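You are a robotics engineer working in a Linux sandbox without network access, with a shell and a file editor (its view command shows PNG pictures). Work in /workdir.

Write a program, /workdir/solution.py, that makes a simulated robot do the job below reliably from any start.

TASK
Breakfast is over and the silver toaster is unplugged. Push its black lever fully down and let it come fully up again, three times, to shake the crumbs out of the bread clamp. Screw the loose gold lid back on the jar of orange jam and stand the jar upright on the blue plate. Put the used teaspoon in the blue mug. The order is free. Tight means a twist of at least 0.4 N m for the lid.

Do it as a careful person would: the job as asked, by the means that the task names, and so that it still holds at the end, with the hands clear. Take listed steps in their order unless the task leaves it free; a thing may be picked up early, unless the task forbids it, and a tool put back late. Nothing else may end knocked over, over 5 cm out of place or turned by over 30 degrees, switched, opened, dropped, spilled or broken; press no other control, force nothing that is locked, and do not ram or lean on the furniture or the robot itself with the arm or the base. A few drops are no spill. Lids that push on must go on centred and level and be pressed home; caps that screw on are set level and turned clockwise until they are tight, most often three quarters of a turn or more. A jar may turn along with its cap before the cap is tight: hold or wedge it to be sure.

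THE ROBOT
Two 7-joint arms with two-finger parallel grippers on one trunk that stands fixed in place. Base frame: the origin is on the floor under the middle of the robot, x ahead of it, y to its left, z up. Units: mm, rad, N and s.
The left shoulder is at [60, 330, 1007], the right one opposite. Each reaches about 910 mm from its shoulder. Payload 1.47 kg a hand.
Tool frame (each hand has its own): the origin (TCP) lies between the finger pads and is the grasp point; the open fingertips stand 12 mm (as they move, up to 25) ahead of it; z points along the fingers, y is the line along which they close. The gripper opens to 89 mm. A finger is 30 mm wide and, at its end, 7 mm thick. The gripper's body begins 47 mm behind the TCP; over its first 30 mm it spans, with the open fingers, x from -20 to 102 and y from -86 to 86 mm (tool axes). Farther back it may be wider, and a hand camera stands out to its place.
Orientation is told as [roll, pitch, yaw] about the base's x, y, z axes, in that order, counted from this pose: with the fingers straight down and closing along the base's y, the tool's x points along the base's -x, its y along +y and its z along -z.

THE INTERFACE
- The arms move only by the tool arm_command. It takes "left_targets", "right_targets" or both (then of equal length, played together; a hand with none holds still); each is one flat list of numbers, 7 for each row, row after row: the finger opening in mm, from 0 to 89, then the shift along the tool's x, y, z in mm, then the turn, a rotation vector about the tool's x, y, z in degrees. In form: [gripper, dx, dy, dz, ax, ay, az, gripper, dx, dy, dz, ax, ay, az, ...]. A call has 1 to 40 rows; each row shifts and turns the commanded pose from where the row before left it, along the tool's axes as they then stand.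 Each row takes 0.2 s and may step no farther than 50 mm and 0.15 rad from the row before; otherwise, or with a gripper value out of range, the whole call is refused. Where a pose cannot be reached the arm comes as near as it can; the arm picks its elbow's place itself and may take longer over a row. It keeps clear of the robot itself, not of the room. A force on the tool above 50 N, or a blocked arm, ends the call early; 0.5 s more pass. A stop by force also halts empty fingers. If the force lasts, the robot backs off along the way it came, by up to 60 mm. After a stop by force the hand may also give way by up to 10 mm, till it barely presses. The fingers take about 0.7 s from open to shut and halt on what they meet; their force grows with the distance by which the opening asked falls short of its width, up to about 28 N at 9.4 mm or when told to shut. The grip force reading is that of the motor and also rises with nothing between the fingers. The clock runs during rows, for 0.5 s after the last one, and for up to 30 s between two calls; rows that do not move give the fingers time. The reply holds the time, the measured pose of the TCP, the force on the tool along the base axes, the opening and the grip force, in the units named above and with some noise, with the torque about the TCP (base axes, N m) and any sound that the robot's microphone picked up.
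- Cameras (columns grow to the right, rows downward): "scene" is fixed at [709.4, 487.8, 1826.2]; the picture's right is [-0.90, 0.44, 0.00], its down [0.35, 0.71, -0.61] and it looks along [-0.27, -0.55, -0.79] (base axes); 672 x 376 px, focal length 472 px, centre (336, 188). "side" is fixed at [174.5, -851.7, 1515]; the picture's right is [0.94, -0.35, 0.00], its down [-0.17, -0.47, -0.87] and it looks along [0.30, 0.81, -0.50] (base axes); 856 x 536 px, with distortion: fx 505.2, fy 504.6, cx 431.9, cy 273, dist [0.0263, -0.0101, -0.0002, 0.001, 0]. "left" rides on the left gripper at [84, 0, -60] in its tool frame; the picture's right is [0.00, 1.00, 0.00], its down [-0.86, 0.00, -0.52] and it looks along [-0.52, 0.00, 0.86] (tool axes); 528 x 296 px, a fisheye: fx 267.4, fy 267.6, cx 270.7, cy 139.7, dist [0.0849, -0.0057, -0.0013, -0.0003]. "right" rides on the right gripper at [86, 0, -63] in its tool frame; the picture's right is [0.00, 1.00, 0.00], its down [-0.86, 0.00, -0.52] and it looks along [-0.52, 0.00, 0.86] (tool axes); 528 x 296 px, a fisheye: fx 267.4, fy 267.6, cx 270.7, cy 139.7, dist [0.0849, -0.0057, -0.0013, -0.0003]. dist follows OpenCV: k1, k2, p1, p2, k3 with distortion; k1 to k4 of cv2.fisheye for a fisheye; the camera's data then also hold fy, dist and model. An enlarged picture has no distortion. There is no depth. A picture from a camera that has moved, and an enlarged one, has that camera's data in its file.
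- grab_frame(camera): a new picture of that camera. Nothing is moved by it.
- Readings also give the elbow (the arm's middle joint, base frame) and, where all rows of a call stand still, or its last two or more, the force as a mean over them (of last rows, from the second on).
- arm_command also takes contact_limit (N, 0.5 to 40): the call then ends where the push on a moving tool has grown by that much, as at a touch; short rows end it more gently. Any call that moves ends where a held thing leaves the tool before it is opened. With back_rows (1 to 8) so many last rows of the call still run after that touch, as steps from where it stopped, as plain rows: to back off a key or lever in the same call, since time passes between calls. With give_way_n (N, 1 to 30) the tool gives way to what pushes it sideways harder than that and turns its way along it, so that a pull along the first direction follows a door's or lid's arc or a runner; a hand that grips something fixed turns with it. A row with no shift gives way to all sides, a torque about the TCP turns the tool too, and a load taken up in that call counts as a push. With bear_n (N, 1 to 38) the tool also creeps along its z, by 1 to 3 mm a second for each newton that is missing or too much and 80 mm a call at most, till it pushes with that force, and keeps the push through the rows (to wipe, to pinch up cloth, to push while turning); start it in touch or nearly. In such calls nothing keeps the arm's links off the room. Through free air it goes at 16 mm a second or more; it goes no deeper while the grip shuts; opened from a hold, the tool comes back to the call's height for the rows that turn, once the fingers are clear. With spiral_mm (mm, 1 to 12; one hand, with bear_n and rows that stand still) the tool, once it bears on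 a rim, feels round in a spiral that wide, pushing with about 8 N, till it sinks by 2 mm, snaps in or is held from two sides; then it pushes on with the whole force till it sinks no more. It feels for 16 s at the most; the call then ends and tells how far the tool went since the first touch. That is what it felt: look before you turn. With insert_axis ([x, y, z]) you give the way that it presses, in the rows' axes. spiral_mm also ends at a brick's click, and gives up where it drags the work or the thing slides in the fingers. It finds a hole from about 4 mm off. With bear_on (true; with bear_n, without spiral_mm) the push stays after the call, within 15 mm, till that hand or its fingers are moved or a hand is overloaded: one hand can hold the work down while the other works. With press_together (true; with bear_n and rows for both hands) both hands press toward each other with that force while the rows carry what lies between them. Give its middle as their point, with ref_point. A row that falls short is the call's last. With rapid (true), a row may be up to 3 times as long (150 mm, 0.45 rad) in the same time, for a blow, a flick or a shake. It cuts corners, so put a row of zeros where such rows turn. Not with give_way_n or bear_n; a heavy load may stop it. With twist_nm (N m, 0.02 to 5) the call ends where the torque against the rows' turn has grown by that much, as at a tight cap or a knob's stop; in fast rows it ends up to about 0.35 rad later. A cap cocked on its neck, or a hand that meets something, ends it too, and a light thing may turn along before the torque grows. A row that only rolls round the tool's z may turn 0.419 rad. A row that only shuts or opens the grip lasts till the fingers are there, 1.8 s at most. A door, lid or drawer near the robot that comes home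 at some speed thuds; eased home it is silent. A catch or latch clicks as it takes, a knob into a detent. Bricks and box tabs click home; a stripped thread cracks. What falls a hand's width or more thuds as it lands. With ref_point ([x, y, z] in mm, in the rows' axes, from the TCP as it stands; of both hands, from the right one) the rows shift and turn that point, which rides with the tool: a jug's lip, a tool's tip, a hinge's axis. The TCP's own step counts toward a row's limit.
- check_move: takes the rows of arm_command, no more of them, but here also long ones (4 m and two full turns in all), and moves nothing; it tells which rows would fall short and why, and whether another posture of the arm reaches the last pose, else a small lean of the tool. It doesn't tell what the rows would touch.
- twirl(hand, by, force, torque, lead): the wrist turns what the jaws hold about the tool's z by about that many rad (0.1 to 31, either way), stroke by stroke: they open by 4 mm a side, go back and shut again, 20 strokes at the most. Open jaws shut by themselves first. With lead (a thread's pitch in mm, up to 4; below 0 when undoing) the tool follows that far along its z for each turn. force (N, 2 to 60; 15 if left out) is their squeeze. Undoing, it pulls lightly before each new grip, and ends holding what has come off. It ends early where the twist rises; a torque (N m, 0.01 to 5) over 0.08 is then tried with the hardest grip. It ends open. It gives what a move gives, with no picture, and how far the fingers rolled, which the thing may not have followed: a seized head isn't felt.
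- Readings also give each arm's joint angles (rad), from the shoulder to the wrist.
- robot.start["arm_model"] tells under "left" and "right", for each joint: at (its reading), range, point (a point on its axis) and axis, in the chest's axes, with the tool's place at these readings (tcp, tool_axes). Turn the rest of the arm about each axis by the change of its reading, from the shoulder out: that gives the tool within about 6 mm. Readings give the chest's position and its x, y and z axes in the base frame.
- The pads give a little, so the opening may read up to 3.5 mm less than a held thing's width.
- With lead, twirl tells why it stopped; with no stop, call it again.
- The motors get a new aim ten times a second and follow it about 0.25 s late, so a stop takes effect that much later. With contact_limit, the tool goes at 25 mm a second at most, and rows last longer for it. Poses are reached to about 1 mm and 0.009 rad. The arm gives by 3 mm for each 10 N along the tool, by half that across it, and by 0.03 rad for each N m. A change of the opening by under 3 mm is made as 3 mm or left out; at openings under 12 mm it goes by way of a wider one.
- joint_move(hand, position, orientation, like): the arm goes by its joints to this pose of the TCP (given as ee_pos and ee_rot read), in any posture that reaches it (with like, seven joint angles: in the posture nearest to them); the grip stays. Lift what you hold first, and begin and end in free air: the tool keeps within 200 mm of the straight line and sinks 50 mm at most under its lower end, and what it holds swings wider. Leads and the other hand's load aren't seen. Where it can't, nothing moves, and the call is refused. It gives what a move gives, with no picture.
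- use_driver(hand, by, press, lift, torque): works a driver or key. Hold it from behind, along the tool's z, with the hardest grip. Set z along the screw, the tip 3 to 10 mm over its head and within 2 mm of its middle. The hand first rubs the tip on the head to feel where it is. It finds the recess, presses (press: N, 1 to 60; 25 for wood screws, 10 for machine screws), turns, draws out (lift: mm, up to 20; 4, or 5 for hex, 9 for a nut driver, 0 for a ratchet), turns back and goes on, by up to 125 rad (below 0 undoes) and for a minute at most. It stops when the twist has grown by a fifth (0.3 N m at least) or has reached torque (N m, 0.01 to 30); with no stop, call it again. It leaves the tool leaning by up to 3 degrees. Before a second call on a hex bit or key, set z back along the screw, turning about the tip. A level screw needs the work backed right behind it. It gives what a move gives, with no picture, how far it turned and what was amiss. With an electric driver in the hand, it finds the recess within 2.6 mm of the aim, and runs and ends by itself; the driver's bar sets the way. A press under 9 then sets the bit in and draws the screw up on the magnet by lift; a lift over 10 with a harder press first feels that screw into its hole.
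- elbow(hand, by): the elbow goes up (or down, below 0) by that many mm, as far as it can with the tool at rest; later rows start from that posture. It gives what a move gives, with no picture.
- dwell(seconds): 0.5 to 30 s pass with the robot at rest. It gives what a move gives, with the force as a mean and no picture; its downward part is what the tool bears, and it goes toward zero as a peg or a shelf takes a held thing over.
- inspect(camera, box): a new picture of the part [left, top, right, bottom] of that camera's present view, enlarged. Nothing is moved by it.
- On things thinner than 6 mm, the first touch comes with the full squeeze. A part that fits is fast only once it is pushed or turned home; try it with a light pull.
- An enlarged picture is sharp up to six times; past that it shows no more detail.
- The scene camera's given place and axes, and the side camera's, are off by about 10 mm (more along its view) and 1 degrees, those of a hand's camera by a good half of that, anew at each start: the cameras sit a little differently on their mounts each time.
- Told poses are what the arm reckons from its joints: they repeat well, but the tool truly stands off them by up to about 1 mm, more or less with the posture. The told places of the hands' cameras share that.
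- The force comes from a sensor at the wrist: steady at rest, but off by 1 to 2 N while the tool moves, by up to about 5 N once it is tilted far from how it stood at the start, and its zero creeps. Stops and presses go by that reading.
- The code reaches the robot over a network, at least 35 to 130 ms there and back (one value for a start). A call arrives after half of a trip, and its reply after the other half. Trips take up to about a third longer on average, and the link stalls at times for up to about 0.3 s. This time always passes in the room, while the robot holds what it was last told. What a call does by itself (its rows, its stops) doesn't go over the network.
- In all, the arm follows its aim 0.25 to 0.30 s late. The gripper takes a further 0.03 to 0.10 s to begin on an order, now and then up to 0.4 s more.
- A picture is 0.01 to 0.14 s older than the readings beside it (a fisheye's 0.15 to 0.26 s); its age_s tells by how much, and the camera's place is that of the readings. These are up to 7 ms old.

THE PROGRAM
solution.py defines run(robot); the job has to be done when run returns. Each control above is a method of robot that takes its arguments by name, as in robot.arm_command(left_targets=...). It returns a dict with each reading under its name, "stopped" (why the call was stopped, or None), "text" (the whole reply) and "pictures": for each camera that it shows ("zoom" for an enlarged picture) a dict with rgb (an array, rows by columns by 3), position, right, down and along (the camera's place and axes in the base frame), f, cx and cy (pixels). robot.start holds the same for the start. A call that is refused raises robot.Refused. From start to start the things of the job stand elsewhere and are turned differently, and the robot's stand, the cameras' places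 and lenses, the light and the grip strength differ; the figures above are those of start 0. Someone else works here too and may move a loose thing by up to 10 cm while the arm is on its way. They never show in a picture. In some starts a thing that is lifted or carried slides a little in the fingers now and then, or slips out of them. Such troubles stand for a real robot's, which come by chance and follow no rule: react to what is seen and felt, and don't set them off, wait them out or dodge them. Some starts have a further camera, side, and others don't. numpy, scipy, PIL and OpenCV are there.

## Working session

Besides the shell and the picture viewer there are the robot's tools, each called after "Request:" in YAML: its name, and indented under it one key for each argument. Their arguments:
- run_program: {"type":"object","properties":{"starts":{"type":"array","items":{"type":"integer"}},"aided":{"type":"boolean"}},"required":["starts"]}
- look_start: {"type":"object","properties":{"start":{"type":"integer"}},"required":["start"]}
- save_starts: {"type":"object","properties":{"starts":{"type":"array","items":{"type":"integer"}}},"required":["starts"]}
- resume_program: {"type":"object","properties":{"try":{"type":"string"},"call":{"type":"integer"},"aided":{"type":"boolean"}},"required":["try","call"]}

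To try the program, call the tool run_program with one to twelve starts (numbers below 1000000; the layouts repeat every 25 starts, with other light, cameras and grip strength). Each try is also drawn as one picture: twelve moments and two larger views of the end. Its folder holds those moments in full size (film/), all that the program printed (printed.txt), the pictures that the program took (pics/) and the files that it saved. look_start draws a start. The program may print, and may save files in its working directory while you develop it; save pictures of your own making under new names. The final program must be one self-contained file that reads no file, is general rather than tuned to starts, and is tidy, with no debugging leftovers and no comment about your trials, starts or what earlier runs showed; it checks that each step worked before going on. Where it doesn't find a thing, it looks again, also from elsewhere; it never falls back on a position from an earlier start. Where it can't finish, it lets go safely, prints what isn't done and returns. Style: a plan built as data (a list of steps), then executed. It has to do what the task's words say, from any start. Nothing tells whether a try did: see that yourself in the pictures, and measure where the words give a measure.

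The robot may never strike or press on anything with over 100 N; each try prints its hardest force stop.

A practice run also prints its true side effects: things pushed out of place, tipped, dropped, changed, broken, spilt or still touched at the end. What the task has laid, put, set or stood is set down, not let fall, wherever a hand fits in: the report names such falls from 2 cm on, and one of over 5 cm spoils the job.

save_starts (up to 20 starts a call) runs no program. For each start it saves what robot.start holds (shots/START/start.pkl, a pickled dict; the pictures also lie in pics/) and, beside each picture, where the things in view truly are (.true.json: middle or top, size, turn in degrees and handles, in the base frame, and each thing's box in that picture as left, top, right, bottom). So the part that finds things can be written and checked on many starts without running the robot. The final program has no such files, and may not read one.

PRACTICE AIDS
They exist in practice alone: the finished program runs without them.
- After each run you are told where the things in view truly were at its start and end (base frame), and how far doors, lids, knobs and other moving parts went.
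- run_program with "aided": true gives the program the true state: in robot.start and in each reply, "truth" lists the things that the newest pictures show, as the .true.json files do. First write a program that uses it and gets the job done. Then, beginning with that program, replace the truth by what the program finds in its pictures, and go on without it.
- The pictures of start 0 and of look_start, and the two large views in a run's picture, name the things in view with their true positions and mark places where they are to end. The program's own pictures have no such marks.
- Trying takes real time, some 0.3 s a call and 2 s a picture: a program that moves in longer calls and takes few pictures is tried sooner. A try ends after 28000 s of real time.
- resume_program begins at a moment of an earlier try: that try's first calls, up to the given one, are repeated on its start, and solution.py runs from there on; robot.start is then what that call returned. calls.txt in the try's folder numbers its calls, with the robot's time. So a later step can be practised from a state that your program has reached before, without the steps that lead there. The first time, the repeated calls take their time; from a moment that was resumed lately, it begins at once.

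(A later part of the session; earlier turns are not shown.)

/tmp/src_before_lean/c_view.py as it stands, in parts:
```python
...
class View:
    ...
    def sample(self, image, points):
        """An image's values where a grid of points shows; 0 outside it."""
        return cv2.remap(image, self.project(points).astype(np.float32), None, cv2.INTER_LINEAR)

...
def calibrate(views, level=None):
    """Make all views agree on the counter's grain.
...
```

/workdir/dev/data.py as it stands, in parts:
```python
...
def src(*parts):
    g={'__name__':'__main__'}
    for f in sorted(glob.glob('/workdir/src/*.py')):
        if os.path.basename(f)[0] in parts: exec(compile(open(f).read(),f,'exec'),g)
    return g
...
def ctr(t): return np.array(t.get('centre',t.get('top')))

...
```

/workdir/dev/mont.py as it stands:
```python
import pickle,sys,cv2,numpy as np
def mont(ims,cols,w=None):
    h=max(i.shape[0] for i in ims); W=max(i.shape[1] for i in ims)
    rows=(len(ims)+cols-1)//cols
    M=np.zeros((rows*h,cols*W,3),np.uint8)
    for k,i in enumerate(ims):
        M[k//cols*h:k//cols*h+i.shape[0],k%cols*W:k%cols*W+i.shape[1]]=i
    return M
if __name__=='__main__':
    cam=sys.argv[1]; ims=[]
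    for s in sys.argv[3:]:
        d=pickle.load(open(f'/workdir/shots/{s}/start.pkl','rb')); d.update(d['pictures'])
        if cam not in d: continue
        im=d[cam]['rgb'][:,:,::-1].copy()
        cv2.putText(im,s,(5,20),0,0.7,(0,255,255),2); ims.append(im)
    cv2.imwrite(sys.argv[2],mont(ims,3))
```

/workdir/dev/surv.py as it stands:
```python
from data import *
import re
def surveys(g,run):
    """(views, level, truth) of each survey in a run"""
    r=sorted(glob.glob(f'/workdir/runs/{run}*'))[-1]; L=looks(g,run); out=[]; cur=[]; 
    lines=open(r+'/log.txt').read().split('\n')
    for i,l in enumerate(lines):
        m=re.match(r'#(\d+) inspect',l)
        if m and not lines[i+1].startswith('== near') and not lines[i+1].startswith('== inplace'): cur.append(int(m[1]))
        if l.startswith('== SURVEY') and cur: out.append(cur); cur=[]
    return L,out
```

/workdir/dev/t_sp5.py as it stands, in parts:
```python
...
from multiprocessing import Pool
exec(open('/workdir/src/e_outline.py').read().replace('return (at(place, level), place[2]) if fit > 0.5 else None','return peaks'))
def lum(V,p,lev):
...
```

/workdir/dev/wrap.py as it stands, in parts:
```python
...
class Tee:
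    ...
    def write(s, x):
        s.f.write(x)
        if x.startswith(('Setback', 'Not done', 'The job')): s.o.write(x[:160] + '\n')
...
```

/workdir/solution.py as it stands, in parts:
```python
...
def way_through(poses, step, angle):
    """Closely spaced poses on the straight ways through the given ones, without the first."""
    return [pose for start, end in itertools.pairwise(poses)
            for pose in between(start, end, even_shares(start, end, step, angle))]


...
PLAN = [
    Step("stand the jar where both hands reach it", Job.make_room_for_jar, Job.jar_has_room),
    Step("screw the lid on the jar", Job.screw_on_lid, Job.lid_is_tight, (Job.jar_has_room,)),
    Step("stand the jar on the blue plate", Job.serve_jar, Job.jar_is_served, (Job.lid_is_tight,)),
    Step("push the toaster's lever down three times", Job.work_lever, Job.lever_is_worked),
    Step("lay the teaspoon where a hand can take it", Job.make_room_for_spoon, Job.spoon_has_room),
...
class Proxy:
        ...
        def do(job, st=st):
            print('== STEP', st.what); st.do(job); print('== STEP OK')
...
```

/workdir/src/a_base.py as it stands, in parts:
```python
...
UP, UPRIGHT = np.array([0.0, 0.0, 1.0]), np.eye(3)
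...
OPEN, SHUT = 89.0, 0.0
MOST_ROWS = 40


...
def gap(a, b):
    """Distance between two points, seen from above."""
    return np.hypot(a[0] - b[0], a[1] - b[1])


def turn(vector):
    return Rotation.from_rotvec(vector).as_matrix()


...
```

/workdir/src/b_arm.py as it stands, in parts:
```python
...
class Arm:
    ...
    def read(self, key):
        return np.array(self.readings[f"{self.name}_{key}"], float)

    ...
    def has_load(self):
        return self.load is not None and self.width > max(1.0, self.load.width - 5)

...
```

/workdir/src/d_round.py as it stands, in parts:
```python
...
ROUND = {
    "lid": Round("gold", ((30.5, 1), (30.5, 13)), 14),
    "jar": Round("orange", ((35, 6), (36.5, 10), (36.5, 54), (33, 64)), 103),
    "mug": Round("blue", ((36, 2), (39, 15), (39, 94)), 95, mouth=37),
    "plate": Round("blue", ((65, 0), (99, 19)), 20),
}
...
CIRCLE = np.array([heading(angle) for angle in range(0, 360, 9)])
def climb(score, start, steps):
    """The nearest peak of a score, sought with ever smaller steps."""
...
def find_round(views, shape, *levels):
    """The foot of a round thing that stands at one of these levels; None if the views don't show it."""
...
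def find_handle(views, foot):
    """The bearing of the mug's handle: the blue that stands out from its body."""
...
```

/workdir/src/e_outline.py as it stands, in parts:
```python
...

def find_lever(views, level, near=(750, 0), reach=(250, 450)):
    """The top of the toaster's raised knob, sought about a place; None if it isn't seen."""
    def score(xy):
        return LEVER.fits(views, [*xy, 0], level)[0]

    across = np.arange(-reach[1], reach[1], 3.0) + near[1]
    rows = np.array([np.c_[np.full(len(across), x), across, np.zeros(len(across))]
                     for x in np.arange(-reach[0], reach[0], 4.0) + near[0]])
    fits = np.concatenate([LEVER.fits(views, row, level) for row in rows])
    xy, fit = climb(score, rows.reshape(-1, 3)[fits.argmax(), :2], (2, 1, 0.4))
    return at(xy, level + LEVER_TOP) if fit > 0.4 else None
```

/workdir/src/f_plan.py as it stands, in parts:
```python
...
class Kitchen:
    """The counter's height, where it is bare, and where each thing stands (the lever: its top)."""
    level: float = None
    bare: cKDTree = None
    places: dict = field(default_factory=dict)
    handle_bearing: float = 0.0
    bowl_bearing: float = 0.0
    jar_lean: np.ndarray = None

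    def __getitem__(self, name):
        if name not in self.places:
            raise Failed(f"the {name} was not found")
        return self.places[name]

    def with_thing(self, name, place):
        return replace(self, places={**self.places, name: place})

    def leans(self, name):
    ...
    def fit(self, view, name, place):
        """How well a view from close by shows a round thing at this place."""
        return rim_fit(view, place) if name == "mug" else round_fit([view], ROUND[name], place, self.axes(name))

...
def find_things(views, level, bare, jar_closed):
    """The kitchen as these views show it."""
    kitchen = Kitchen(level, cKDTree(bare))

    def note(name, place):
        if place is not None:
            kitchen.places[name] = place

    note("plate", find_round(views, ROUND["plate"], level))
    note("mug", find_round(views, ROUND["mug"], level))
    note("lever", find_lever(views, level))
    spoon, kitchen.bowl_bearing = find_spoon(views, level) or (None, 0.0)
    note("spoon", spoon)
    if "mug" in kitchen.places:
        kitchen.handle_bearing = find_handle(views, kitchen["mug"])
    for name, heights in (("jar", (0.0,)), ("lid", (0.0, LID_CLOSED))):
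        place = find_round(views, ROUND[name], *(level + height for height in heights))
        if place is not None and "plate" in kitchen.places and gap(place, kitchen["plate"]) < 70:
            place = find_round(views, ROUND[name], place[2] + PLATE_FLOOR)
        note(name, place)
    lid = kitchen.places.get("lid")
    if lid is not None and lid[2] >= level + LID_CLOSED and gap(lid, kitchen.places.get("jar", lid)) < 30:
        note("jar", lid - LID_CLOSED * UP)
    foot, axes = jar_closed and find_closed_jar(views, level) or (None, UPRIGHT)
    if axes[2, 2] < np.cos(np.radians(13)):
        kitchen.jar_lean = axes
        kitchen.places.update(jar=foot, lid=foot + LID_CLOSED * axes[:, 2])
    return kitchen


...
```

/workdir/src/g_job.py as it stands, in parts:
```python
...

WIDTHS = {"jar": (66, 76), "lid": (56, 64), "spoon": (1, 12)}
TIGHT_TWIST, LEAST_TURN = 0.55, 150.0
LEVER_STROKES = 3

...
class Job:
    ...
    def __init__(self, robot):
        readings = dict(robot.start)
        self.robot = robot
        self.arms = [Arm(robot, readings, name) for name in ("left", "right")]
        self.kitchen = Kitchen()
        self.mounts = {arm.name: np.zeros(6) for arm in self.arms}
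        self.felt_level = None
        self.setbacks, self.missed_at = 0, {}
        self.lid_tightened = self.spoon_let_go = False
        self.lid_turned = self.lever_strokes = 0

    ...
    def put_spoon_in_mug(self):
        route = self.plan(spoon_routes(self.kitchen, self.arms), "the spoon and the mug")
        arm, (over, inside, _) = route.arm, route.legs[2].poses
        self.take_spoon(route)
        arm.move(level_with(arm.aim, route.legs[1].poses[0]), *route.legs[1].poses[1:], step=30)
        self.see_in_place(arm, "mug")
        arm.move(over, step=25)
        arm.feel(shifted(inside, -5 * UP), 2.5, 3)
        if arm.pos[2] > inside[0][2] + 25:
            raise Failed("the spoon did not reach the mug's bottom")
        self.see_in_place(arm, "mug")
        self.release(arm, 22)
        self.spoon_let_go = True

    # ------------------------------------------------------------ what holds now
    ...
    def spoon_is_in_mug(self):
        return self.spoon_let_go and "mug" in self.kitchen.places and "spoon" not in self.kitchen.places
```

```bash
cd /workdir; cat > dev/t_roll.py <<'EOF'
import re,glob,sys,itertools
for f in sorted(glob.glob('/workdir/runs/*/log.txt')):
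    if int(f.split('/')[-2][:3])<int(sys.argv[1]): continue
    T=open(f).read()
    for part in re.split(r'== STEP (?=put the teasp|lay the teasp)',T)[1:]:
        part=re.split(r'== STEP OK|Setback',part)
        w=[float(x) for x in re.findall(r' w([\d.]+)',part[0])]
        w=[x for x in w if x<15]
        if w: print(f.split('/')[-2],[(k,len(list(v))) for k,v in itertools.groupby(w)], part[1][:50].strip() if not part[1].startswith('\n') else '')
EOF
python dev/t_roll.py 14
```

```text
014_start0 [(8.4, 12)] : the mug has left its place
#301 546s arm l 1  p[
014_start1 [(7.9, 12)] : the mug has left its place
#351 627s arm l 1  p[
014_start1 [(7.9, 13)] : the mug has left its place
#426 765s arm l 1  p[
014_start2 [(0.0, 1)] : the fingers missed the spoon
#335 578s arm l 1
014_start2 [(7.9, 12)] : the mug has left its place
#403 690s arm l 1  p[
014_start3 [(8.0, 1), (0.0, 1)] : the right arm was stopped: stopped in row 2 (rig
014_start3 [(8.0, 12)] : the mug has left its place
#431 797s arm l 1  p[
015_start4 [(8.1, 12)] 
015_start5 [(8.0, 13)] 
015_start6 [(8.1, 12)] 
015_start7 [(7.9, 12)] 
015_start8 [(8.2, 12)] : the spoon did not reach the mug's bottom
#353 63
015_start8 [(8.2, 12)] 
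015_start9 [(8.1, 12)] 
016_start10 [(0.0, 1)] : the fingers missed the spoon
#285 507s arm l 1
016_start10 [(2.7, 12)] 
016_start11 [(7.9, 1), (3.1, 1), (0.0, 1)] : the right arm was stopped: stopped in row 1 (rig
016_start11 [(7.9, 2), (7.7, 10)] 
016_start12 [(2.8, 12)] 
016_start13 [(0.0, 1)] : the fingers missed the spoon
#344 627s arm l 1
016_start13 [(8.2, 12)] 
016_start16 [(8.0, 12)] 
016_start17 [(0.0, 1)] : the fingers missed the spoon
#339 603s arm l 1
017_start14 [(3.2, 5), (2.7, 7)] 
017_start15 [(8.5, 12)] 
017_start17 [(8.2, 12)] 
017_start19 [(8.1, 12)] 
017_start20 [(0.0, 1)] : the fingers missed the spoon
#354 693s arm l 1
017_start20 [(8.0, 12)] 
017_start21 [(8.0, 12)] 
017_start22 [(7.9, 12)] 
017_start23 [(7.9, 12)] 
017_start24 [(8.5, 1), (8.0, 11)] 
022_start63 [(8.1, 2), (7.5, 7), (7.2, 3)] 
022_start67 [(7.9, 12)] 
022_start68 [(8.1, 12)] 
022_start72 [(7.5, 12)] 
022_start74 [(8.1, 12)] 
022_start77 [(0.0, 1)] : the fingers missed the spoon
#289 516s arm l 1
022_start77 [(8.2, 12)] 
026_start17 [(8.2, 12)] 
026_start23 [(7.9, 5), (7.7, 7)] 
026_start55 [(8.0, 3), (0.0, 1)] : the right arm was stopped: stopped in row 6 (rig
026_start63 [(8.1, 12)] 
026_start69 [(8.1, 12)] 
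026_start88 [(8.0, 12)] 
026_start97 [(8.0, 12)] 
026_start99 [(7.9, 12)] 
030_start55 [(8.0, 7), (7.7, 5)] 
031_start25 [(0.0, 1)] : the fingers missed the spoon
#57 121s arm l 1  p
031_start25 [(8.0, 3), (0.0, 1)] : the right arm was stopped: FORCED DROP at [ 500.
031_start25 [(8.0, 3), (0.0, 1)] : the right arm was stopped: FORCED DROP at [ 579.
031_start26 [(8.0, 2), (0.0, 1)] : the right arm was stopped: FORCED DROP at [ 524.
031_start26 [(8.0, 3), (0.0, 1)] : the right arm was stopped: FORCED DROP at [ 550.
031_start26 [(8.0, 2), (0.0, 1)] : the right arm was stopped: stopped in row 7 (rig
031_start26 [(8.0, 3), (0.0, 1)] : the right arm was stopped: FORCED DROP at [ 548.
031_start26 [(8.0, 12)] 
031_start27 [(8.0, 9)] : the mug is not seen where it was
#66 129s arm l
031_start28 [(7.9, 2), (0.0, 1)] : the right arm was stopped: FORCED DROP at [ 650.
031_start28 [(7.9, 3), (0.0, 1)] : the right arm was stopped: FORCED DROP at [ 572.
031_start28 [(7.9, 4), (7.6, 3), (0.0, 1)] : the right arm was stopped: FORCED DROP at [ 528.
031_start38 [(0.0, 1)] : the fingers missed the spoon
#57 119s arm l 1  p
031_start38 [(8.4, 3), (0.0, 1)] : the right arm was stopped: FORCED DROP at [ 526.
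031_start38 [(2.5, 3), (1.9, 4), (0.0, 1)] : the right arm was stopped: FORCED DROP at [ 461.
031_start38 [(8.1, 2), (0.0, 1)] : the right arm was stopped: stopped in row 5 (rig
031_start38 [(8.1, 7), (0.0, 1)] : the right arm was stopped: FORCED DROP at [ 449.
031_start38 [(2.8, 12)] 
031_start39 [(2.5, 3), (0.0, 1)] : the right arm was stopped: FORCED DROP at [ 502.
031_start39 [(8.1, 7), (0.0, 1)] : the right arm was stopped: FORCED DROP at [ 434.
032_start100 [(7.9, 12)] 
032_start101 [(0.0, 1)] : the fingers missed the spoon
#342 627s arm l 1
032_start101 [(7.9, 12)] 
032_start102 [(8.0, 12)] 
032_start103 [(8.4, 12)] 
032_start104 [(0.0, 1)] : the fingers missed the spoon
#293 534s arm l 1
032_start104 [(8.0, 12)] 
032_start105 [(8.0, 12)] 
042_start115 [(0.0, 1)] : the fingers missed the spoon
#57 118s arm l 1  p
042_start115 [(8.5, 7), (0.0, 1)] : the right arm was stopped: FORCED DROP at [ 593.
042_start115 [(0.0, 1)] : the fingers missed the spoon
#217 406s arm l 1
042_start115 [(3.2, 4)] 
042_start115 [(7.9, 3), (0.0, 1)] : the right arm was stopped: FORCED DROP at [ 568.
042_start115 [(2.9, 7), (0.0, 1)] : the right arm was stopped: FORCED DROP at [ 589.
042_start115 [(8.8, 4)] 
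042_start115 [(7.6, 12)] 
042_start122 [(8.4, 9), (0.0, 1)] : the right arm was stopped: FORCED DROP at [ 732.
042_start125 [(0.0, 1)] : the fingers missed the spoon
#57 123s arm l 1  p
042_start125 [(8.1, 1), (2.7, 8), (0.0, 1)] : the right arm was stopped: FORCED DROP at [ 706.
042_start125 [(2.7, 4), (0.0, 1)] : the right arm was stopped: FORCED DROP at [ 594.
042_start125 [(8.1, 2), (0.0, 1)] : the right arm was stopped: FORCED DROP at [ 619.
042_start125 [(2.7, 12)] 
042_start127 [(8.0, 2), (0.0, 1)] : the right arm was stopped: FORCED DROP at [ 463.
042_start127 [(8.0, 2), (0.0, 1)] : the right arm was stopped: FORCED DROP at [ 410.
042_start127 [(8.0, 2), (7.6, 4), (0.0, 1)] : the right arm was stopped: FORCED DROP at [ 440.
042_start127 [(6.5, 4)] 
042_start127 [(8.0, 3), (7.6, 9)] 
042_start139 [(8.1, 3), (0.0, 1)] : the right arm was stopped: FORCED DROP at [ 487.
042_start139 [(8.1, 2), (0.0, 2)] : the right arm was stopped: FORCED DROP at [ 438.
042_start139 [(2.3, 2), (0.0, 1)] : the right arm was stopped: FORCED DROP at [ 407.
042_start139 [(8.1, 2), (0.0, 1)] : the right arm was stopped: stopped in row 7 (rig
043_start153 [(0.0, 1)] : the fingers missed the spoon
#292 549s arm l 1
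043_start153 [(8.0, 13)] 
043_start155 [(0.0, 1)] : the fingers missed the spoon
#347 656s arm l 1
043_start155 [(2.8, 13)] 
043_start156 [(8.0, 13)] 
043_start157 [(6.5, 4)] 
043_start157 [(8.1, 13)] 
043_start163 [(8.1, 13)] 
043_start167 [(7.9, 13)] 
043_start168 [(8.3, 1), (7.9, 12)] 
043_start170 [(8.0, 13)] 
046_start103 [(7.9, 11), (2.9, 1)] : the spoon slipped out of the fingers
#312 581s a
046_start157 [(8.1, 13)] 
046_start168 [(8.3, 13)] 
046_start170 [(8.0, 3), (2.8, 5), (0.0, 1)] : the right arm was stopped: stopped in row 11 (ri
046_start170 [(2.8, 10), (2.4, 3)] 
046_start54 [(7.9, 4), (0.0, 1)] : the right arm was stopped: stopped in row 4 (rig
046_start54 [(7.9, 13)] 
046_start57 [(7.9, 3), (2.4, 9)] : the spoon slipped out of the fingers
#349 622s a
046_start68 [(8.4, 13)] 
046_start82 [(8.2, 13)] 
```

```bash
cd /workdir/dev; cat data.py; cat > t_inmug.py <<'EOF'
from surv import *
from PIL import Image
g=src(*'abcdef'); globals().update({k:v for k,v in g.items() if k!='__name__'})
rows=[]
for run in sys.argv[1:]:
    L,SV=surveys(g,run)
    for sv in (SV[0],SV[-1]):
        V=[L[n]() for n in sv]; m,lev,bare=calibrate(V,914.6); mug=find_round(V,ROUND['mug'],lev)
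        top=mug+95*UP
        V.sort(key=lambda v:gap(v.origin,top)/(v.origin[2]-top[2])+10*(1-v.sample(v.clear,(top+40*CIRCLE)[None]).mean()))
        grid=top+np.stack(np.meshgrid(np.arange(-60,60,.8),np.arange(-60,60,.8),[0.],indexing='ij'),-1)[:,:,0]
        rows.append(np.hstack([v.sample(v.rgb,grid) for v in V[:4]]))
Image.fromarray(np.vstack([np.hstack(rows[i:i+2]) for i in range(0,len(rows),2)])).save('m.png')
EOF
python t_inmug.py 046_start168 046_start157 046_start170 046_start57 046_start54 046_start103
```

```text
import sys,pickle,glob,os,time,numpy as np,cv2
sys.path.insert(0,'/workdir/dev')
from mont import mont
np.set_printoptions(suppress=True,precision=2,linewidth=200)
def src(*parts):
    g={'__name__':'__main__'}
    for f in sorted(glob.glob('/workdir/src/*.py')):
        if os.path.basename(f)[0] in parts: exec(compile(open(f).read(),f,'exec'),g)
    return g
RUNS=sorted(glob.glob('/workdir/runs/009_*')+glob.glob('/workdir/runs/010_*'))
def shots(r): 
    d=pickle.load(open(r+'/shots.pkl','rb')); return {s['hand'][0]+s['name']:s for s in d['shots']},d['start']
def views(g,r,fix=False):
    S,st=shots(r); m,z=pickle.load(open(r+'/cal.pkl','rb')); V={}
    for k,s in S.items():
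        if k.endswith('_raw'): continue
        v=mk(g,s); v.mount(m[s['hand']]); v.shot=s; v.name=k; V[k]=v
    T=list(S.values())[-1]['truth']
    return V,z,T
def ctr(t): return np.array(t.get('centre',t.get('top')))

from types import SimpleNamespace as NS
def mk(g,s): return g['View'](s['pic'],NS(name=s['hand'],pose=s['pose'],width=s['width']))

import json
def looks(g,run):
    r=sorted(glob.glob(f'/workdir/runs/{run}*'))[-1]; S=pickle.load(open(r+'/shots.pkl','rb')); F=sorted(glob.glob(r+'/pics/*_zoom.png'),key=lambda f:int(os.path.basename(f).split('_')[0]))
    assert len(S)==len(F),(len(S),len(F))
    def get(s,f):
        j=json.load(open(f[:-3]+'json')); j['rgb']=cv2.imread(f)[:,:,::-1]
        v=g['View'](j,NS(name=s['hand'],pose=s['pose'],width=s['width'])); v.mount(s['mount']); v.shot=s; v.file=f; return v
    return {s['n']:(lambda s=s,f=f:get(s,f)) for s,f in zip(S,F)}
```

View /workdir/dev/m.png

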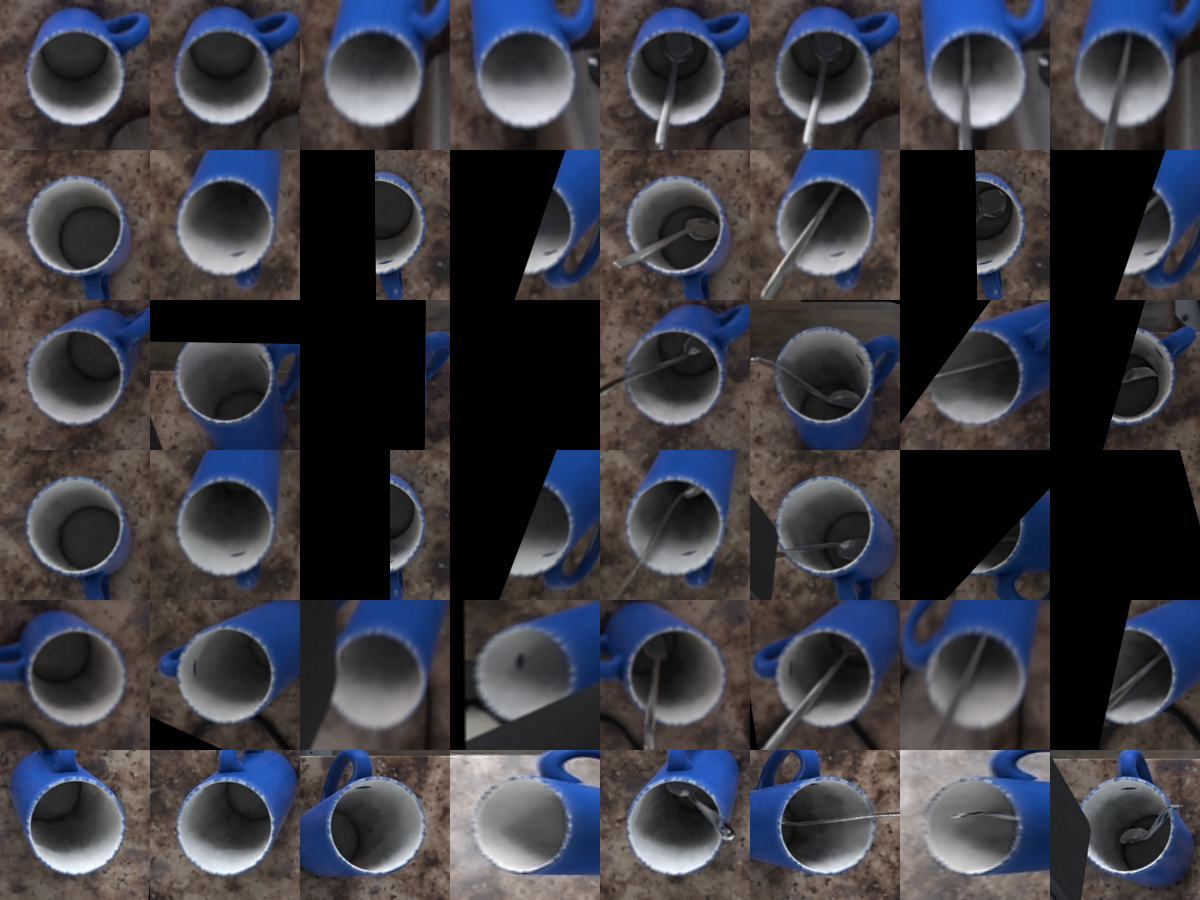

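```bash
cd /workdir/dev; cat > t_inmug2.py <<'EOF'
from surv import *
g=src(*'abcdef'); globals().update({k:v for k,v in g.items() if k!='__name__'})
def streak(view, foot):
    top=foot+ROUND["mug"].height*UP
    if view.sample(view.clear, top + 37 * CIRCLE[None]).mean() < 1: return None
    grid = np.stack(np.meshgrid(np.arange(-28, 29.), np.arange(-28, 29.), [0]), -1)[:, :, 0]
    best=0
    for angle in range(0,180,4):
        light=view.sample(view.colours["light"], top + grid @ turn(np.radians(angle) * UP).T)
        line,left,right=light[6:-6],light[:-12],light[12:]
        ridge=np.minimum(np.abs(line - np.clip(line,np.minimum(left,right),np.maximum(left,right))),CAP)
        best=max(best,ridge[:, :].mean(1).max())
    return best
CAP=0.2
for run in sys.argv[1:]:
    L,SV=surveys(g,run)
    for sv in (SV[0],SV[-2],SV[-1]):
        V=[L[n]() for n in sv]; m,lev,bare=calibrate(V,914.6); mug=find_round(V,ROUND['mug'],lev)
        T=V[-1].shot['truth']; inside=ctr(T['teaspoon'])[2]>960
        if mug is None: print(run,'no mug'); continue
        s=[x for x in (streak(v,mug) for v in V) if x is not None]
        print(run,inside,round(np.mean(s),3) if s else None,np.round(sorted(s),3),flush=True)
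EOF
R=$(ls ../runs | grep -E "^0(32|43|46)"); A=$(echo "$R" | awk 'NR%2'); B=$(echo "$R" | awk 'NR%2==0'); python t_inmug2.py $A > /tmp/a.txt 2>&1 & python t_inmug2.py $B > /tmp/b.txt 2>&1; wait; cat /tmp/a.txt /tmp/b.txt | sort -k2,2 -k3,3n | sed 's/0\.0/.0/g'
```

```text
046_start168 False .072 [.04 .04 0.1  0.1 ]
046_start68 False .073 [.04 .04 0.1  0.11]
043_start168 False .074 [.04 .04 0.1  0.1 ]
043_start155 False .076 [.04 0.11]
032_start105 False .077 [.05 0.11]
046_start157 False .078 [.05 0.1 ]
043_start157 False .079 [.08]
046_start57 False .079 [.06 0.1 ]
043_start157 False .08 [.06 0.1 ]
043_start168 False .08 [.05 .06 0.1  0.1 ]
046_start157 False .08 [.06 0.1 ]
046_start168 False .08 [.04 .06 0.11 0.11]
046_start54 False .081 [.03 0.11 0.11]
032_start103 False .082 [.03 .09 0.1  0.1 ]
043_start155 False .082 [.03 0.11 0.11]
046_start54 False .083 [.06 0.1 ]
043_start153 False .084 [.04 .09 0.11]
046_start68 False .084 [.05 .06 0.11 0.11]
032_start104 False .085 [.04 0.1  0.11]
043_start153 False .085 [.03 0.1  0.1  0.1 ]
032_start101 False .086 [.06 0.11]
046_start82 False .086 [.07 0.1 ]
032_start101 False .087 [.07 0.11]
043_start163 False .087 [.03 0.1  0.11 0.11]
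046_start82 False .087 [.07 0.1 ]
032_start100 False .088 [.04 .09 0.1  0.1  0.1 ]
043_start167 False .088 [.04 0.1  0.1  0.11]
043_start167 False .089 [.04 0.1  0.1  0.11]
032_start103 False .09 [.03 0.1  0.11 0.11]
043_start163 False .09 [.04 0.1  0.1  0.12]
032_start100 False .093 [.05 0.1  0.1  0.11 0.11]
046_start103 False .094 [.05 0.11 0.11 0.11]
046_start170 False .099 [0.1]
043_start170 False 0.101 [0.1]
032_start104 False 0.102 [0.1 0.1]
032_start102 False 0.103 [0.1]
043_start170 False 0.104 [0.1]
043_start156 False 0.105 [0.1  0.11]
043_start156 False 0.107 [0.11 0.11]
032_start102 False 0.112 [0.11]
046_start170 False 0.114 [0.11 0.12]
032_start105 False 0.116 [0.12]
032_start105 True 0.144 [0.14]
046_start103 True 0.144 [0.1  0.13 0.2 ]
043_start167 True 0.145 [0.11 0.13 0.16 0.18]
046_start57 True 0.146 [0.13 0.15 0.16]
046_start170 True 0.15 [0.14 0.16]
046_start57 True 0.151 [0.15]
032_start103 True 0.154 [0.11 0.15 0.16 0.19]
046_start103 True 0.154 [0.1  0.14 0.18 0.19]
032_start100 True 0.155 [0.14 0.14 0.14 0.17 0.18]
043_start156 True 0.155 [0.13 0.18]
043_start163 True 0.157 [0.11 0.13 0.19 0.2 ]
043_start153 True 0.159 [0.11 0.16 0.2 ]
032_start101 True 0.163 [0.12 0.2 ]
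043_start170 True 0.163 [0.16]
046_start82 True 0.165 [0.13 0.2 ]
043_start155 True 0.166 [0.15 0.15 0.19]
046_start157 True 0.169 [0.14 0.2 ]
046_start168 True 0.17 [0.15 0.16 0.19 0.19]
046_start68 True 0.172 [0.15 0.16 0.19 0.19]
043_start168 True 0.173 [0.16 0.17 0.18 0.19]
032_start104 True 0.176 [0.15 0.18 0.19]
046_start54 True 0.176 [0.16 0.18 0.19]
043_start157 True 0.186 [0.19]
032_start102 True 0.192 [0.19]
```

```bash
cd /workdir/dev; cat > t_inmug3.py <<'EOF'
from surv import *
g=src(*'abcdef'); globals().update({k:v for k,v in g.items() if k!='__name__'})
out=[]
grid = np.stack(np.meshgrid(np.arange(-40, 41.), np.arange(-40, 41.), [0]), -1)[:, :, 0]
for run in sys.argv[2:]:
    L,SV=surveys(g,run)
    for sv in (SV[0],SV[-2],SV[-1]):
        V=[L[n]() for n in sv]; m,lev,bare=calibrate(V,914.6); mug=find_round(V,ROUND['mug'],lev)
        T=V[-1].shot['truth']; inside=ctr(T['teaspoon'])[2]>960
        top=mug+95*UP
        out.append((run,inside,[v.sample(v.colours['light'],top+grid) for v in V if v.sample(v.clear, top + 37 * CIRCLE[None]).mean() >= 1]))
pickle.dump(out,open(sys.argv[1],'wb'))
EOF
R=$(ls ../runs | grep -E "^0(22|26|32|43|46)"); A=$(echo "$R" | awk 'NR%2'); B=$(echo "$R" | awk 'NR%2==0'); python t_inmug3.py /tmp/a.pkl $A > /tmp/a.txt 2>&1 & python t_inmug3.py /tmp/b.pkl $B > /tmp/b.txt 2>&1; wait; tail -3 /tmp/a.txt /tmp/b.txt
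cat > t_inmug4.py <<'EOF'
import pickle,numpy as np,cv2,itertools
from scipy import ndimage
D=pickle.load(open('/tmp/a.pkl','rb'))+pickle.load(open('/tmp/b.pkl','rb'))
print(len(D),sum(d[1] for d in D),'no views',[d[:2] for d in D if not d[2]])
def rots(im): return np.array([cv2.warpAffine(im,cv2.getRotationMatrix2D((40,40),a,1),(81,81)) for a in range(0,180,4)])
R=[[rots(im) for im in d[2]] for d in D]
for half,wide,off,q in itertools.product((22,28),(16,22),(4,6),(25,40,50)):
    S=[]
    for r in R:
        s=[]
        for L in r:
            L=L[:,40-wide-off:41+wide+off,40-half:41+half]
            c,a,b=L[:,off:-off],L[:,:-2*off],L[:,2*off:]
            s.append(np.percentile(np.abs(c-np.clip(c,np.minimum(a,b),np.maximum(a,b))),q,axis=2).max())
        S.append((np.mean(s),np.max(s)) if s else (np.nan,np.nan))
    S=np.array(S); y=np.array([d[1] for d in D])
    print(half,wide,off,q,'mean: empty max %.3f spoon min %.3f'%(np.nanmax(S[~y,0]),np.nanmin(S[y,0])),' max: %.3f %.3f'%(np.nanmax(S[~y,1]),np.nanmin(S[y,1])))
EOF
python t_inmug4.py
```

```text
108 37 no views []
22 16 4 25 mean: empty max 0.018 spoon min 0.054  max: 0.024 0.054
22 16 4 40 mean: empty max 0.077 spoon min 0.130  max: 0.117 0.171
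22 16 4 50 mean: empty max 0.242 spoon min 0.157  max: 0.320 0.239
22 16 6 25 mean: empty max 0.055 spoon min 0.095  max: 0.074 0.118
22 16 6 40 mean: empty max 0.270 spoon min 0.133  max: 0.293 0.200
22 16 6 50 mean: empty max 0.380 spoon min 0.159  max: 0.441 0.268
22 22 4 25 mean: empty max 0.018 spoon min 0.054  max: 0.034 0.054
22 22 4 40 mean: empty max 0.077 spoon min 0.136  max: 0.117 0.171
22 22 4 50 mean: empty max 0.242 spoon min 0.170  max: 0.320 0.239
22 22 6 25 mean: empty max 0.063 spoon min 0.104  max: 0.113 0.118
22 22 6 40 mean: empty max 0.270 spoon min 0.142  max: 0.293 0.200
22 22 6 50 mean: empty max 0.380 spoon min 0.179  max: 0.441 0.268
28 16 4 25 mean: empty max 0.019 spoon min 0.036  max: 0.019 0.036
28 16 4 40 mean: empty max 0.031 spoon min 0.088  max: 0.040 0.102
28 16 4 50 mean: empty max 0.069 spoon min 0.120  max: 0.086 0.169
28 16 6 25 mean: empty max 0.060 spoon min 0.078  max: 0.060 0.092
28 16 6 40 mean: empty max 0.084 spoon min 0.105  max: 0.118 0.188
28 16 6 50 mean: empty max 0.246 spoon min 0.129  max: 0.257 0.216
28 22 4 25 mean: empty max 0.019 spoon min 0.036  max: 0.019 0.036
28 22 4 40 mean: empty max 0.033 spoon min 0.097  max: 0.057 0.102
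28 22 4 50 mean: empty max 0.070 spoon min 0.136  max: 0.086 0.169
28 22 6 25 mean: empty max 0.060 spoon min 0.083  max: 0.060 0.092
28 22 6 40 mean: empty max 0.090 spoon min 0.126  max: 0.118 0.188
28 22 6 50 mean: empty max 0.246 spoon min 0.157  max: 0.257 0.216tail: option used in invalid context -- 3
```

```bash
cd /workdir; python - <<'EOF'
def sub(p,a,b):
    s=open(p).read(); assert s.count(a)==1,(p,a,s.count(a)); open(p,'w').write(s.replace(a,b))
sub('src/e_outline.py','''def find_lever(''','''def shows_spoon_in_mug(view, foot):
    """Whether the spoon shows as a thin straight streak across the smooth inside of the mug that stands there."""
    rim = foot + ROUND["mug"].height * UP
    if not view.sample(view.clear, rim + ROUND["mug"].mouth * CIRCLE[None]).all():
        return False
    chords = np.stack(np.meshgrid(np.arange(-28, 29), np.arange(-20, 21), [0]), -1)[:, :, 0]
    for angle in np.radians(range(0, 180, 4)):
        light = view.sample(view.colours["light"], rim + chords @ turn(angle * UP))
        smooth = np.median([light[:-8], light[4:-4], light[8:]], axis=0)
        if np.percentile(np.abs(light[4:-4] - smooth), 40, axis=1).max() > 0.065:
            return True
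    return False


def find_lever(''')
sub('src/f_plan.py','''    jar_lean: np.ndarray = None
''','''    jar_lean: np.ndarray = None
    spoon_in_mug: bool = False
''')
sub('src/f_plan.py','''        kitchen.handle_bearing = find_handle(views, kitchen["mug"])
''','''        kitchen.handle_bearing = find_handle(views, kitchen["mug"])
        kitchen.spoon_in_mug = spoon is None and any(shows_spoon_in_mug(view, kitchen["mug"]) for view in views)
''')
sub('src/g_job.py','''self.lid_tightened = self.spoon_let_go = False''','''self.lid_tightened = False''')
sub('src/g_job.py','''        self.spoon_let_go = True
''','')
sub('src/g_job.py','''self.spoon_let_go and "mug" in self.kitchen.places and "spoon" not in self.kitchen.places''','''self.kitchen.spoon_in_mug''')
sub('src/g_job.py','''WIDTHS = {"jar": (66, 76), "lid": (56, 64), "spoon": (1, 12)}
''','')
sub('src/a_base.py','''MOST_ROWS = 40
''','''WIDTHS = {"jar": (66, 76), "lid": (56, 64), "spoon": (1, 12)}
MOST_ROWS = 40
''')
sub('src/b_arm.py','''self.width > max(1.0, self.load.width - 5)''','''self.width > WIDTHS[self.load.name][0]''')
EOF
cd dev; cat > t_inmug5.py <<'EOF'
from surv import *
g=src(*'abcdef'); globals().update({k:v for k,v in g.items() if k!='__name__'})
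for run in sys.argv[1:]:
    L,SV=surveys(g,run)
    for sv in (SV[0],SV[-1]):
        V=[L[n]() for n in sv]; m,lev,bare=calibrate(V,914.6); mug=find_round(V,ROUND['mug'],lev)
        T=V[-1].shot['truth']; inside=ctr(T['teaspoon'])[2]>960; t=time.time()
        print(run,inside,[int(shows_spoon_in_mug(v,mug)) for v in V],round(time.time()-t,2))
EOF
python t_inmug5.py 046_start57 046_start103 046_start170 032_start105
```

```text
046_start57 False [0, 0, 0, 0, 0, 0, 0, 0, 0, 0] 0.02
046_start57 True [0, 1, 0, 0, 0, 0, 0, 0, 0, 0] 0.0
046_start103 False [0, 0, 0, 0, 0, 0, 0, 0, 0, 0] 0.04
046_start103 True [0, 0, 1, 0, 0, 0, 0, 1, 0, 0] 0.02
046_start170 False [0, 0, 0, 0, 0, 0, 0, 0, 0, 0] 0.01
046_start170 True [0, 1, 0, 1, 0, 0, 0, 0, 0, 0] 0.01
032_start105 False [0, 0, 0, 0, 0, 0, 0, 0, 0, 0] 0.01
032_start105 True [0, 0, 0, 1, 0, 0, 0, 0, 0, 0] 0.0
```

```bash
cd /workdir; cat src/*.py > /tmp/s.py; awk 'length>120{print FILENAME":"FNR": "length": "$0}' src/*.py; python -m pyflakes /tmp/s.py 2>&1 | head; python - <<'EOF'
import re,ast
s=open('/tmp/s.py').read(); t=ast.parse(s)
names=set()
for n in ast.walk(t):
    if isinstance(n,(ast.FunctionDef,ast.ClassDef)): names.add(n.name)
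    if isinstance(n,ast.Name) and isinstance(n.ctx,ast.Store): names.add(n.id)
    if isinstance(n,ast.Attribute) and isinstance(n.ctx,ast.Store): names.add(n.attr)
    if isinstance(n,ast.alias): names.add(n.asname or n.name)
    if isinstance(n,ast.arg): names.add(n.arg)
print([n for n in names if len(re.findall(r'\b'+re.escape(n)+r'\b',s))<2])
print([ (m.start(), s[m.start()-30:m.end()+50]) for m in re.finditer(r'\n\n\n\n',s)])
print([l for l in re.findall(r'[^\n]\n\n# -----[^\n]*',s)])
EOF
python --version
```

```text
src/c_view.py:32: 124:         """How surely each pixel is gold, orange, blue or not the counter's brown (0 to 1); how cool and how light it is."""
src/d_round.py:75: 123:         _, _, stats, centres = cv2.connectedComponentsWithStats(cv2.morphologyEx(patches, cv2.MORPH_OPEN, np.ones((3, 3))))
src/f_plan.py:133: 121:     shift, fit = climb(lambda shift: kitchen.fit(view, name, old + shift @ ways), [0] * len(ways), (6, 3, 1.5, 0.7, 0.3))
src/f_plan.py:186: 124:         centres = np.concatenate([pos + leg.balls[:, :3] @ rot.T for pos, rot in way_through([last, *leg.poses], 35, 0.35)])
python3.13: No module named pyflakes
['__getitem__']
[(11956, ' stopped: {reply[\'stopped\']}")\n\n\n\n# ------------------------------------------------')]
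[']\n\n# ---------------------------------------------------------------- finding round things', ')\n\n# ---------------------------------------------------------------- finding the teaspoon and the lever', 'e\n\n# ---------------------------------------------------------------- the counter as it is known']
Python 3.13.15
```

```bash
cd /workdir; python - <<'EOF'
def sub(p,a,b):
    s=open(p).read(); assert s.count(a)==1,(p,a,s.count(a)); open(p,'w').write(s.replace(a,b))
sub('src/c_view.py','''"""How surely each pixel is gold, orange, blue or not the counter's brown (0 to 1); how cool and how light it is."""''','''"""How surely each pixel is gold, orange, blue or paler than the counter; how cool and how light it is."""''')
sub('src/d_round.py','''        _, _, stats, centres = cv2.connectedComponentsWithStats(cv2.morphologyEx(patches, cv2.MORPH_OPEN, np.ones((3, 3))))
''','''        patches = cv2.morphologyEx(patches, cv2.MORPH_OPEN, np.ones((3, 3)))
        _, _, stats, centres = cv2.connectedComponentsWithStats(patches)
''')
sub('src/f_plan.py','''    shift, fit = climb(lambda shift: kitchen.fit(view, name, old + shift @ ways), [0] * len(ways), (6, 3, 1.5, 0.7, 0.3))
''','''    shift, fit = climb(lambda shift: kitchen.fit(view, name, old + shift @ ways),
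                       np.zeros(len(ways)), (6, 3, 1.5, 0.7, 0.3))
''')
sub('src/f_plan.py','''        centres = np.concatenate([pos + leg.balls[:, :3] @ rot.T for pos, rot in way_through([last, *leg.poses], 35, 0.35)])
''','''        passed = way_through([last, *leg.poses], 35, 0.35)
        centres = np.concatenate([pos + leg.balls[:, :3] @ rot.T for pos, rot in passed])
''')
import glob
for f in sorted(glob.glob('src/*.py')):
    s=open(f).read().strip('\n')+'\n'
    if 'a_base' in f:
        s='''"""Clear up after breakfast: close the jam jar and serve it, work the toaster's lever, put the teaspoon in the mug.

The hand cameras survey the counter before and after each step of PLAN, at the end of this file. A step picks a route
that keeps clear of what was seen, looks again on its way, and feels for each contact. After a setback the hands
set down what they hold and withdraw, and the next survey decides what is still to do.

Units are mm, N and N m; angles are in degrees unless they are joint angles or rotation vectors.
A pose is a pair: the TCP and the tool's axes (as columns), both in the base frame.
"""
'''+s
    else: s='\n\n'+s
    open(f,'w').write(s)
EOF
cat src/*.py > solution.py; python -c "import solution"; rm -rf __pycache__; awk 'length>120{print FNR": "length}' solution.py; python - <<'EOF'
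import re
s=open('/workdir/solution.py').read()
print(len(re.findall(r'\n\n\n\n',s)), re.findall(r'[^\n]\n\n# -----[^\n]*',s), s.count('\n'))
EOF
grep -n -i -E "truth|open\(|print|start[0-9]|debug" solution.py; md5sum solution.py
```

```text
0 [] 1498
1494:            print(f"Setback: {setback}")
1498:    print("Not done: " + "; ".join(undone) if undone else "The job is done.")
77e02c0472e8ffdf5077e2bfaba8a098  solution.py
```

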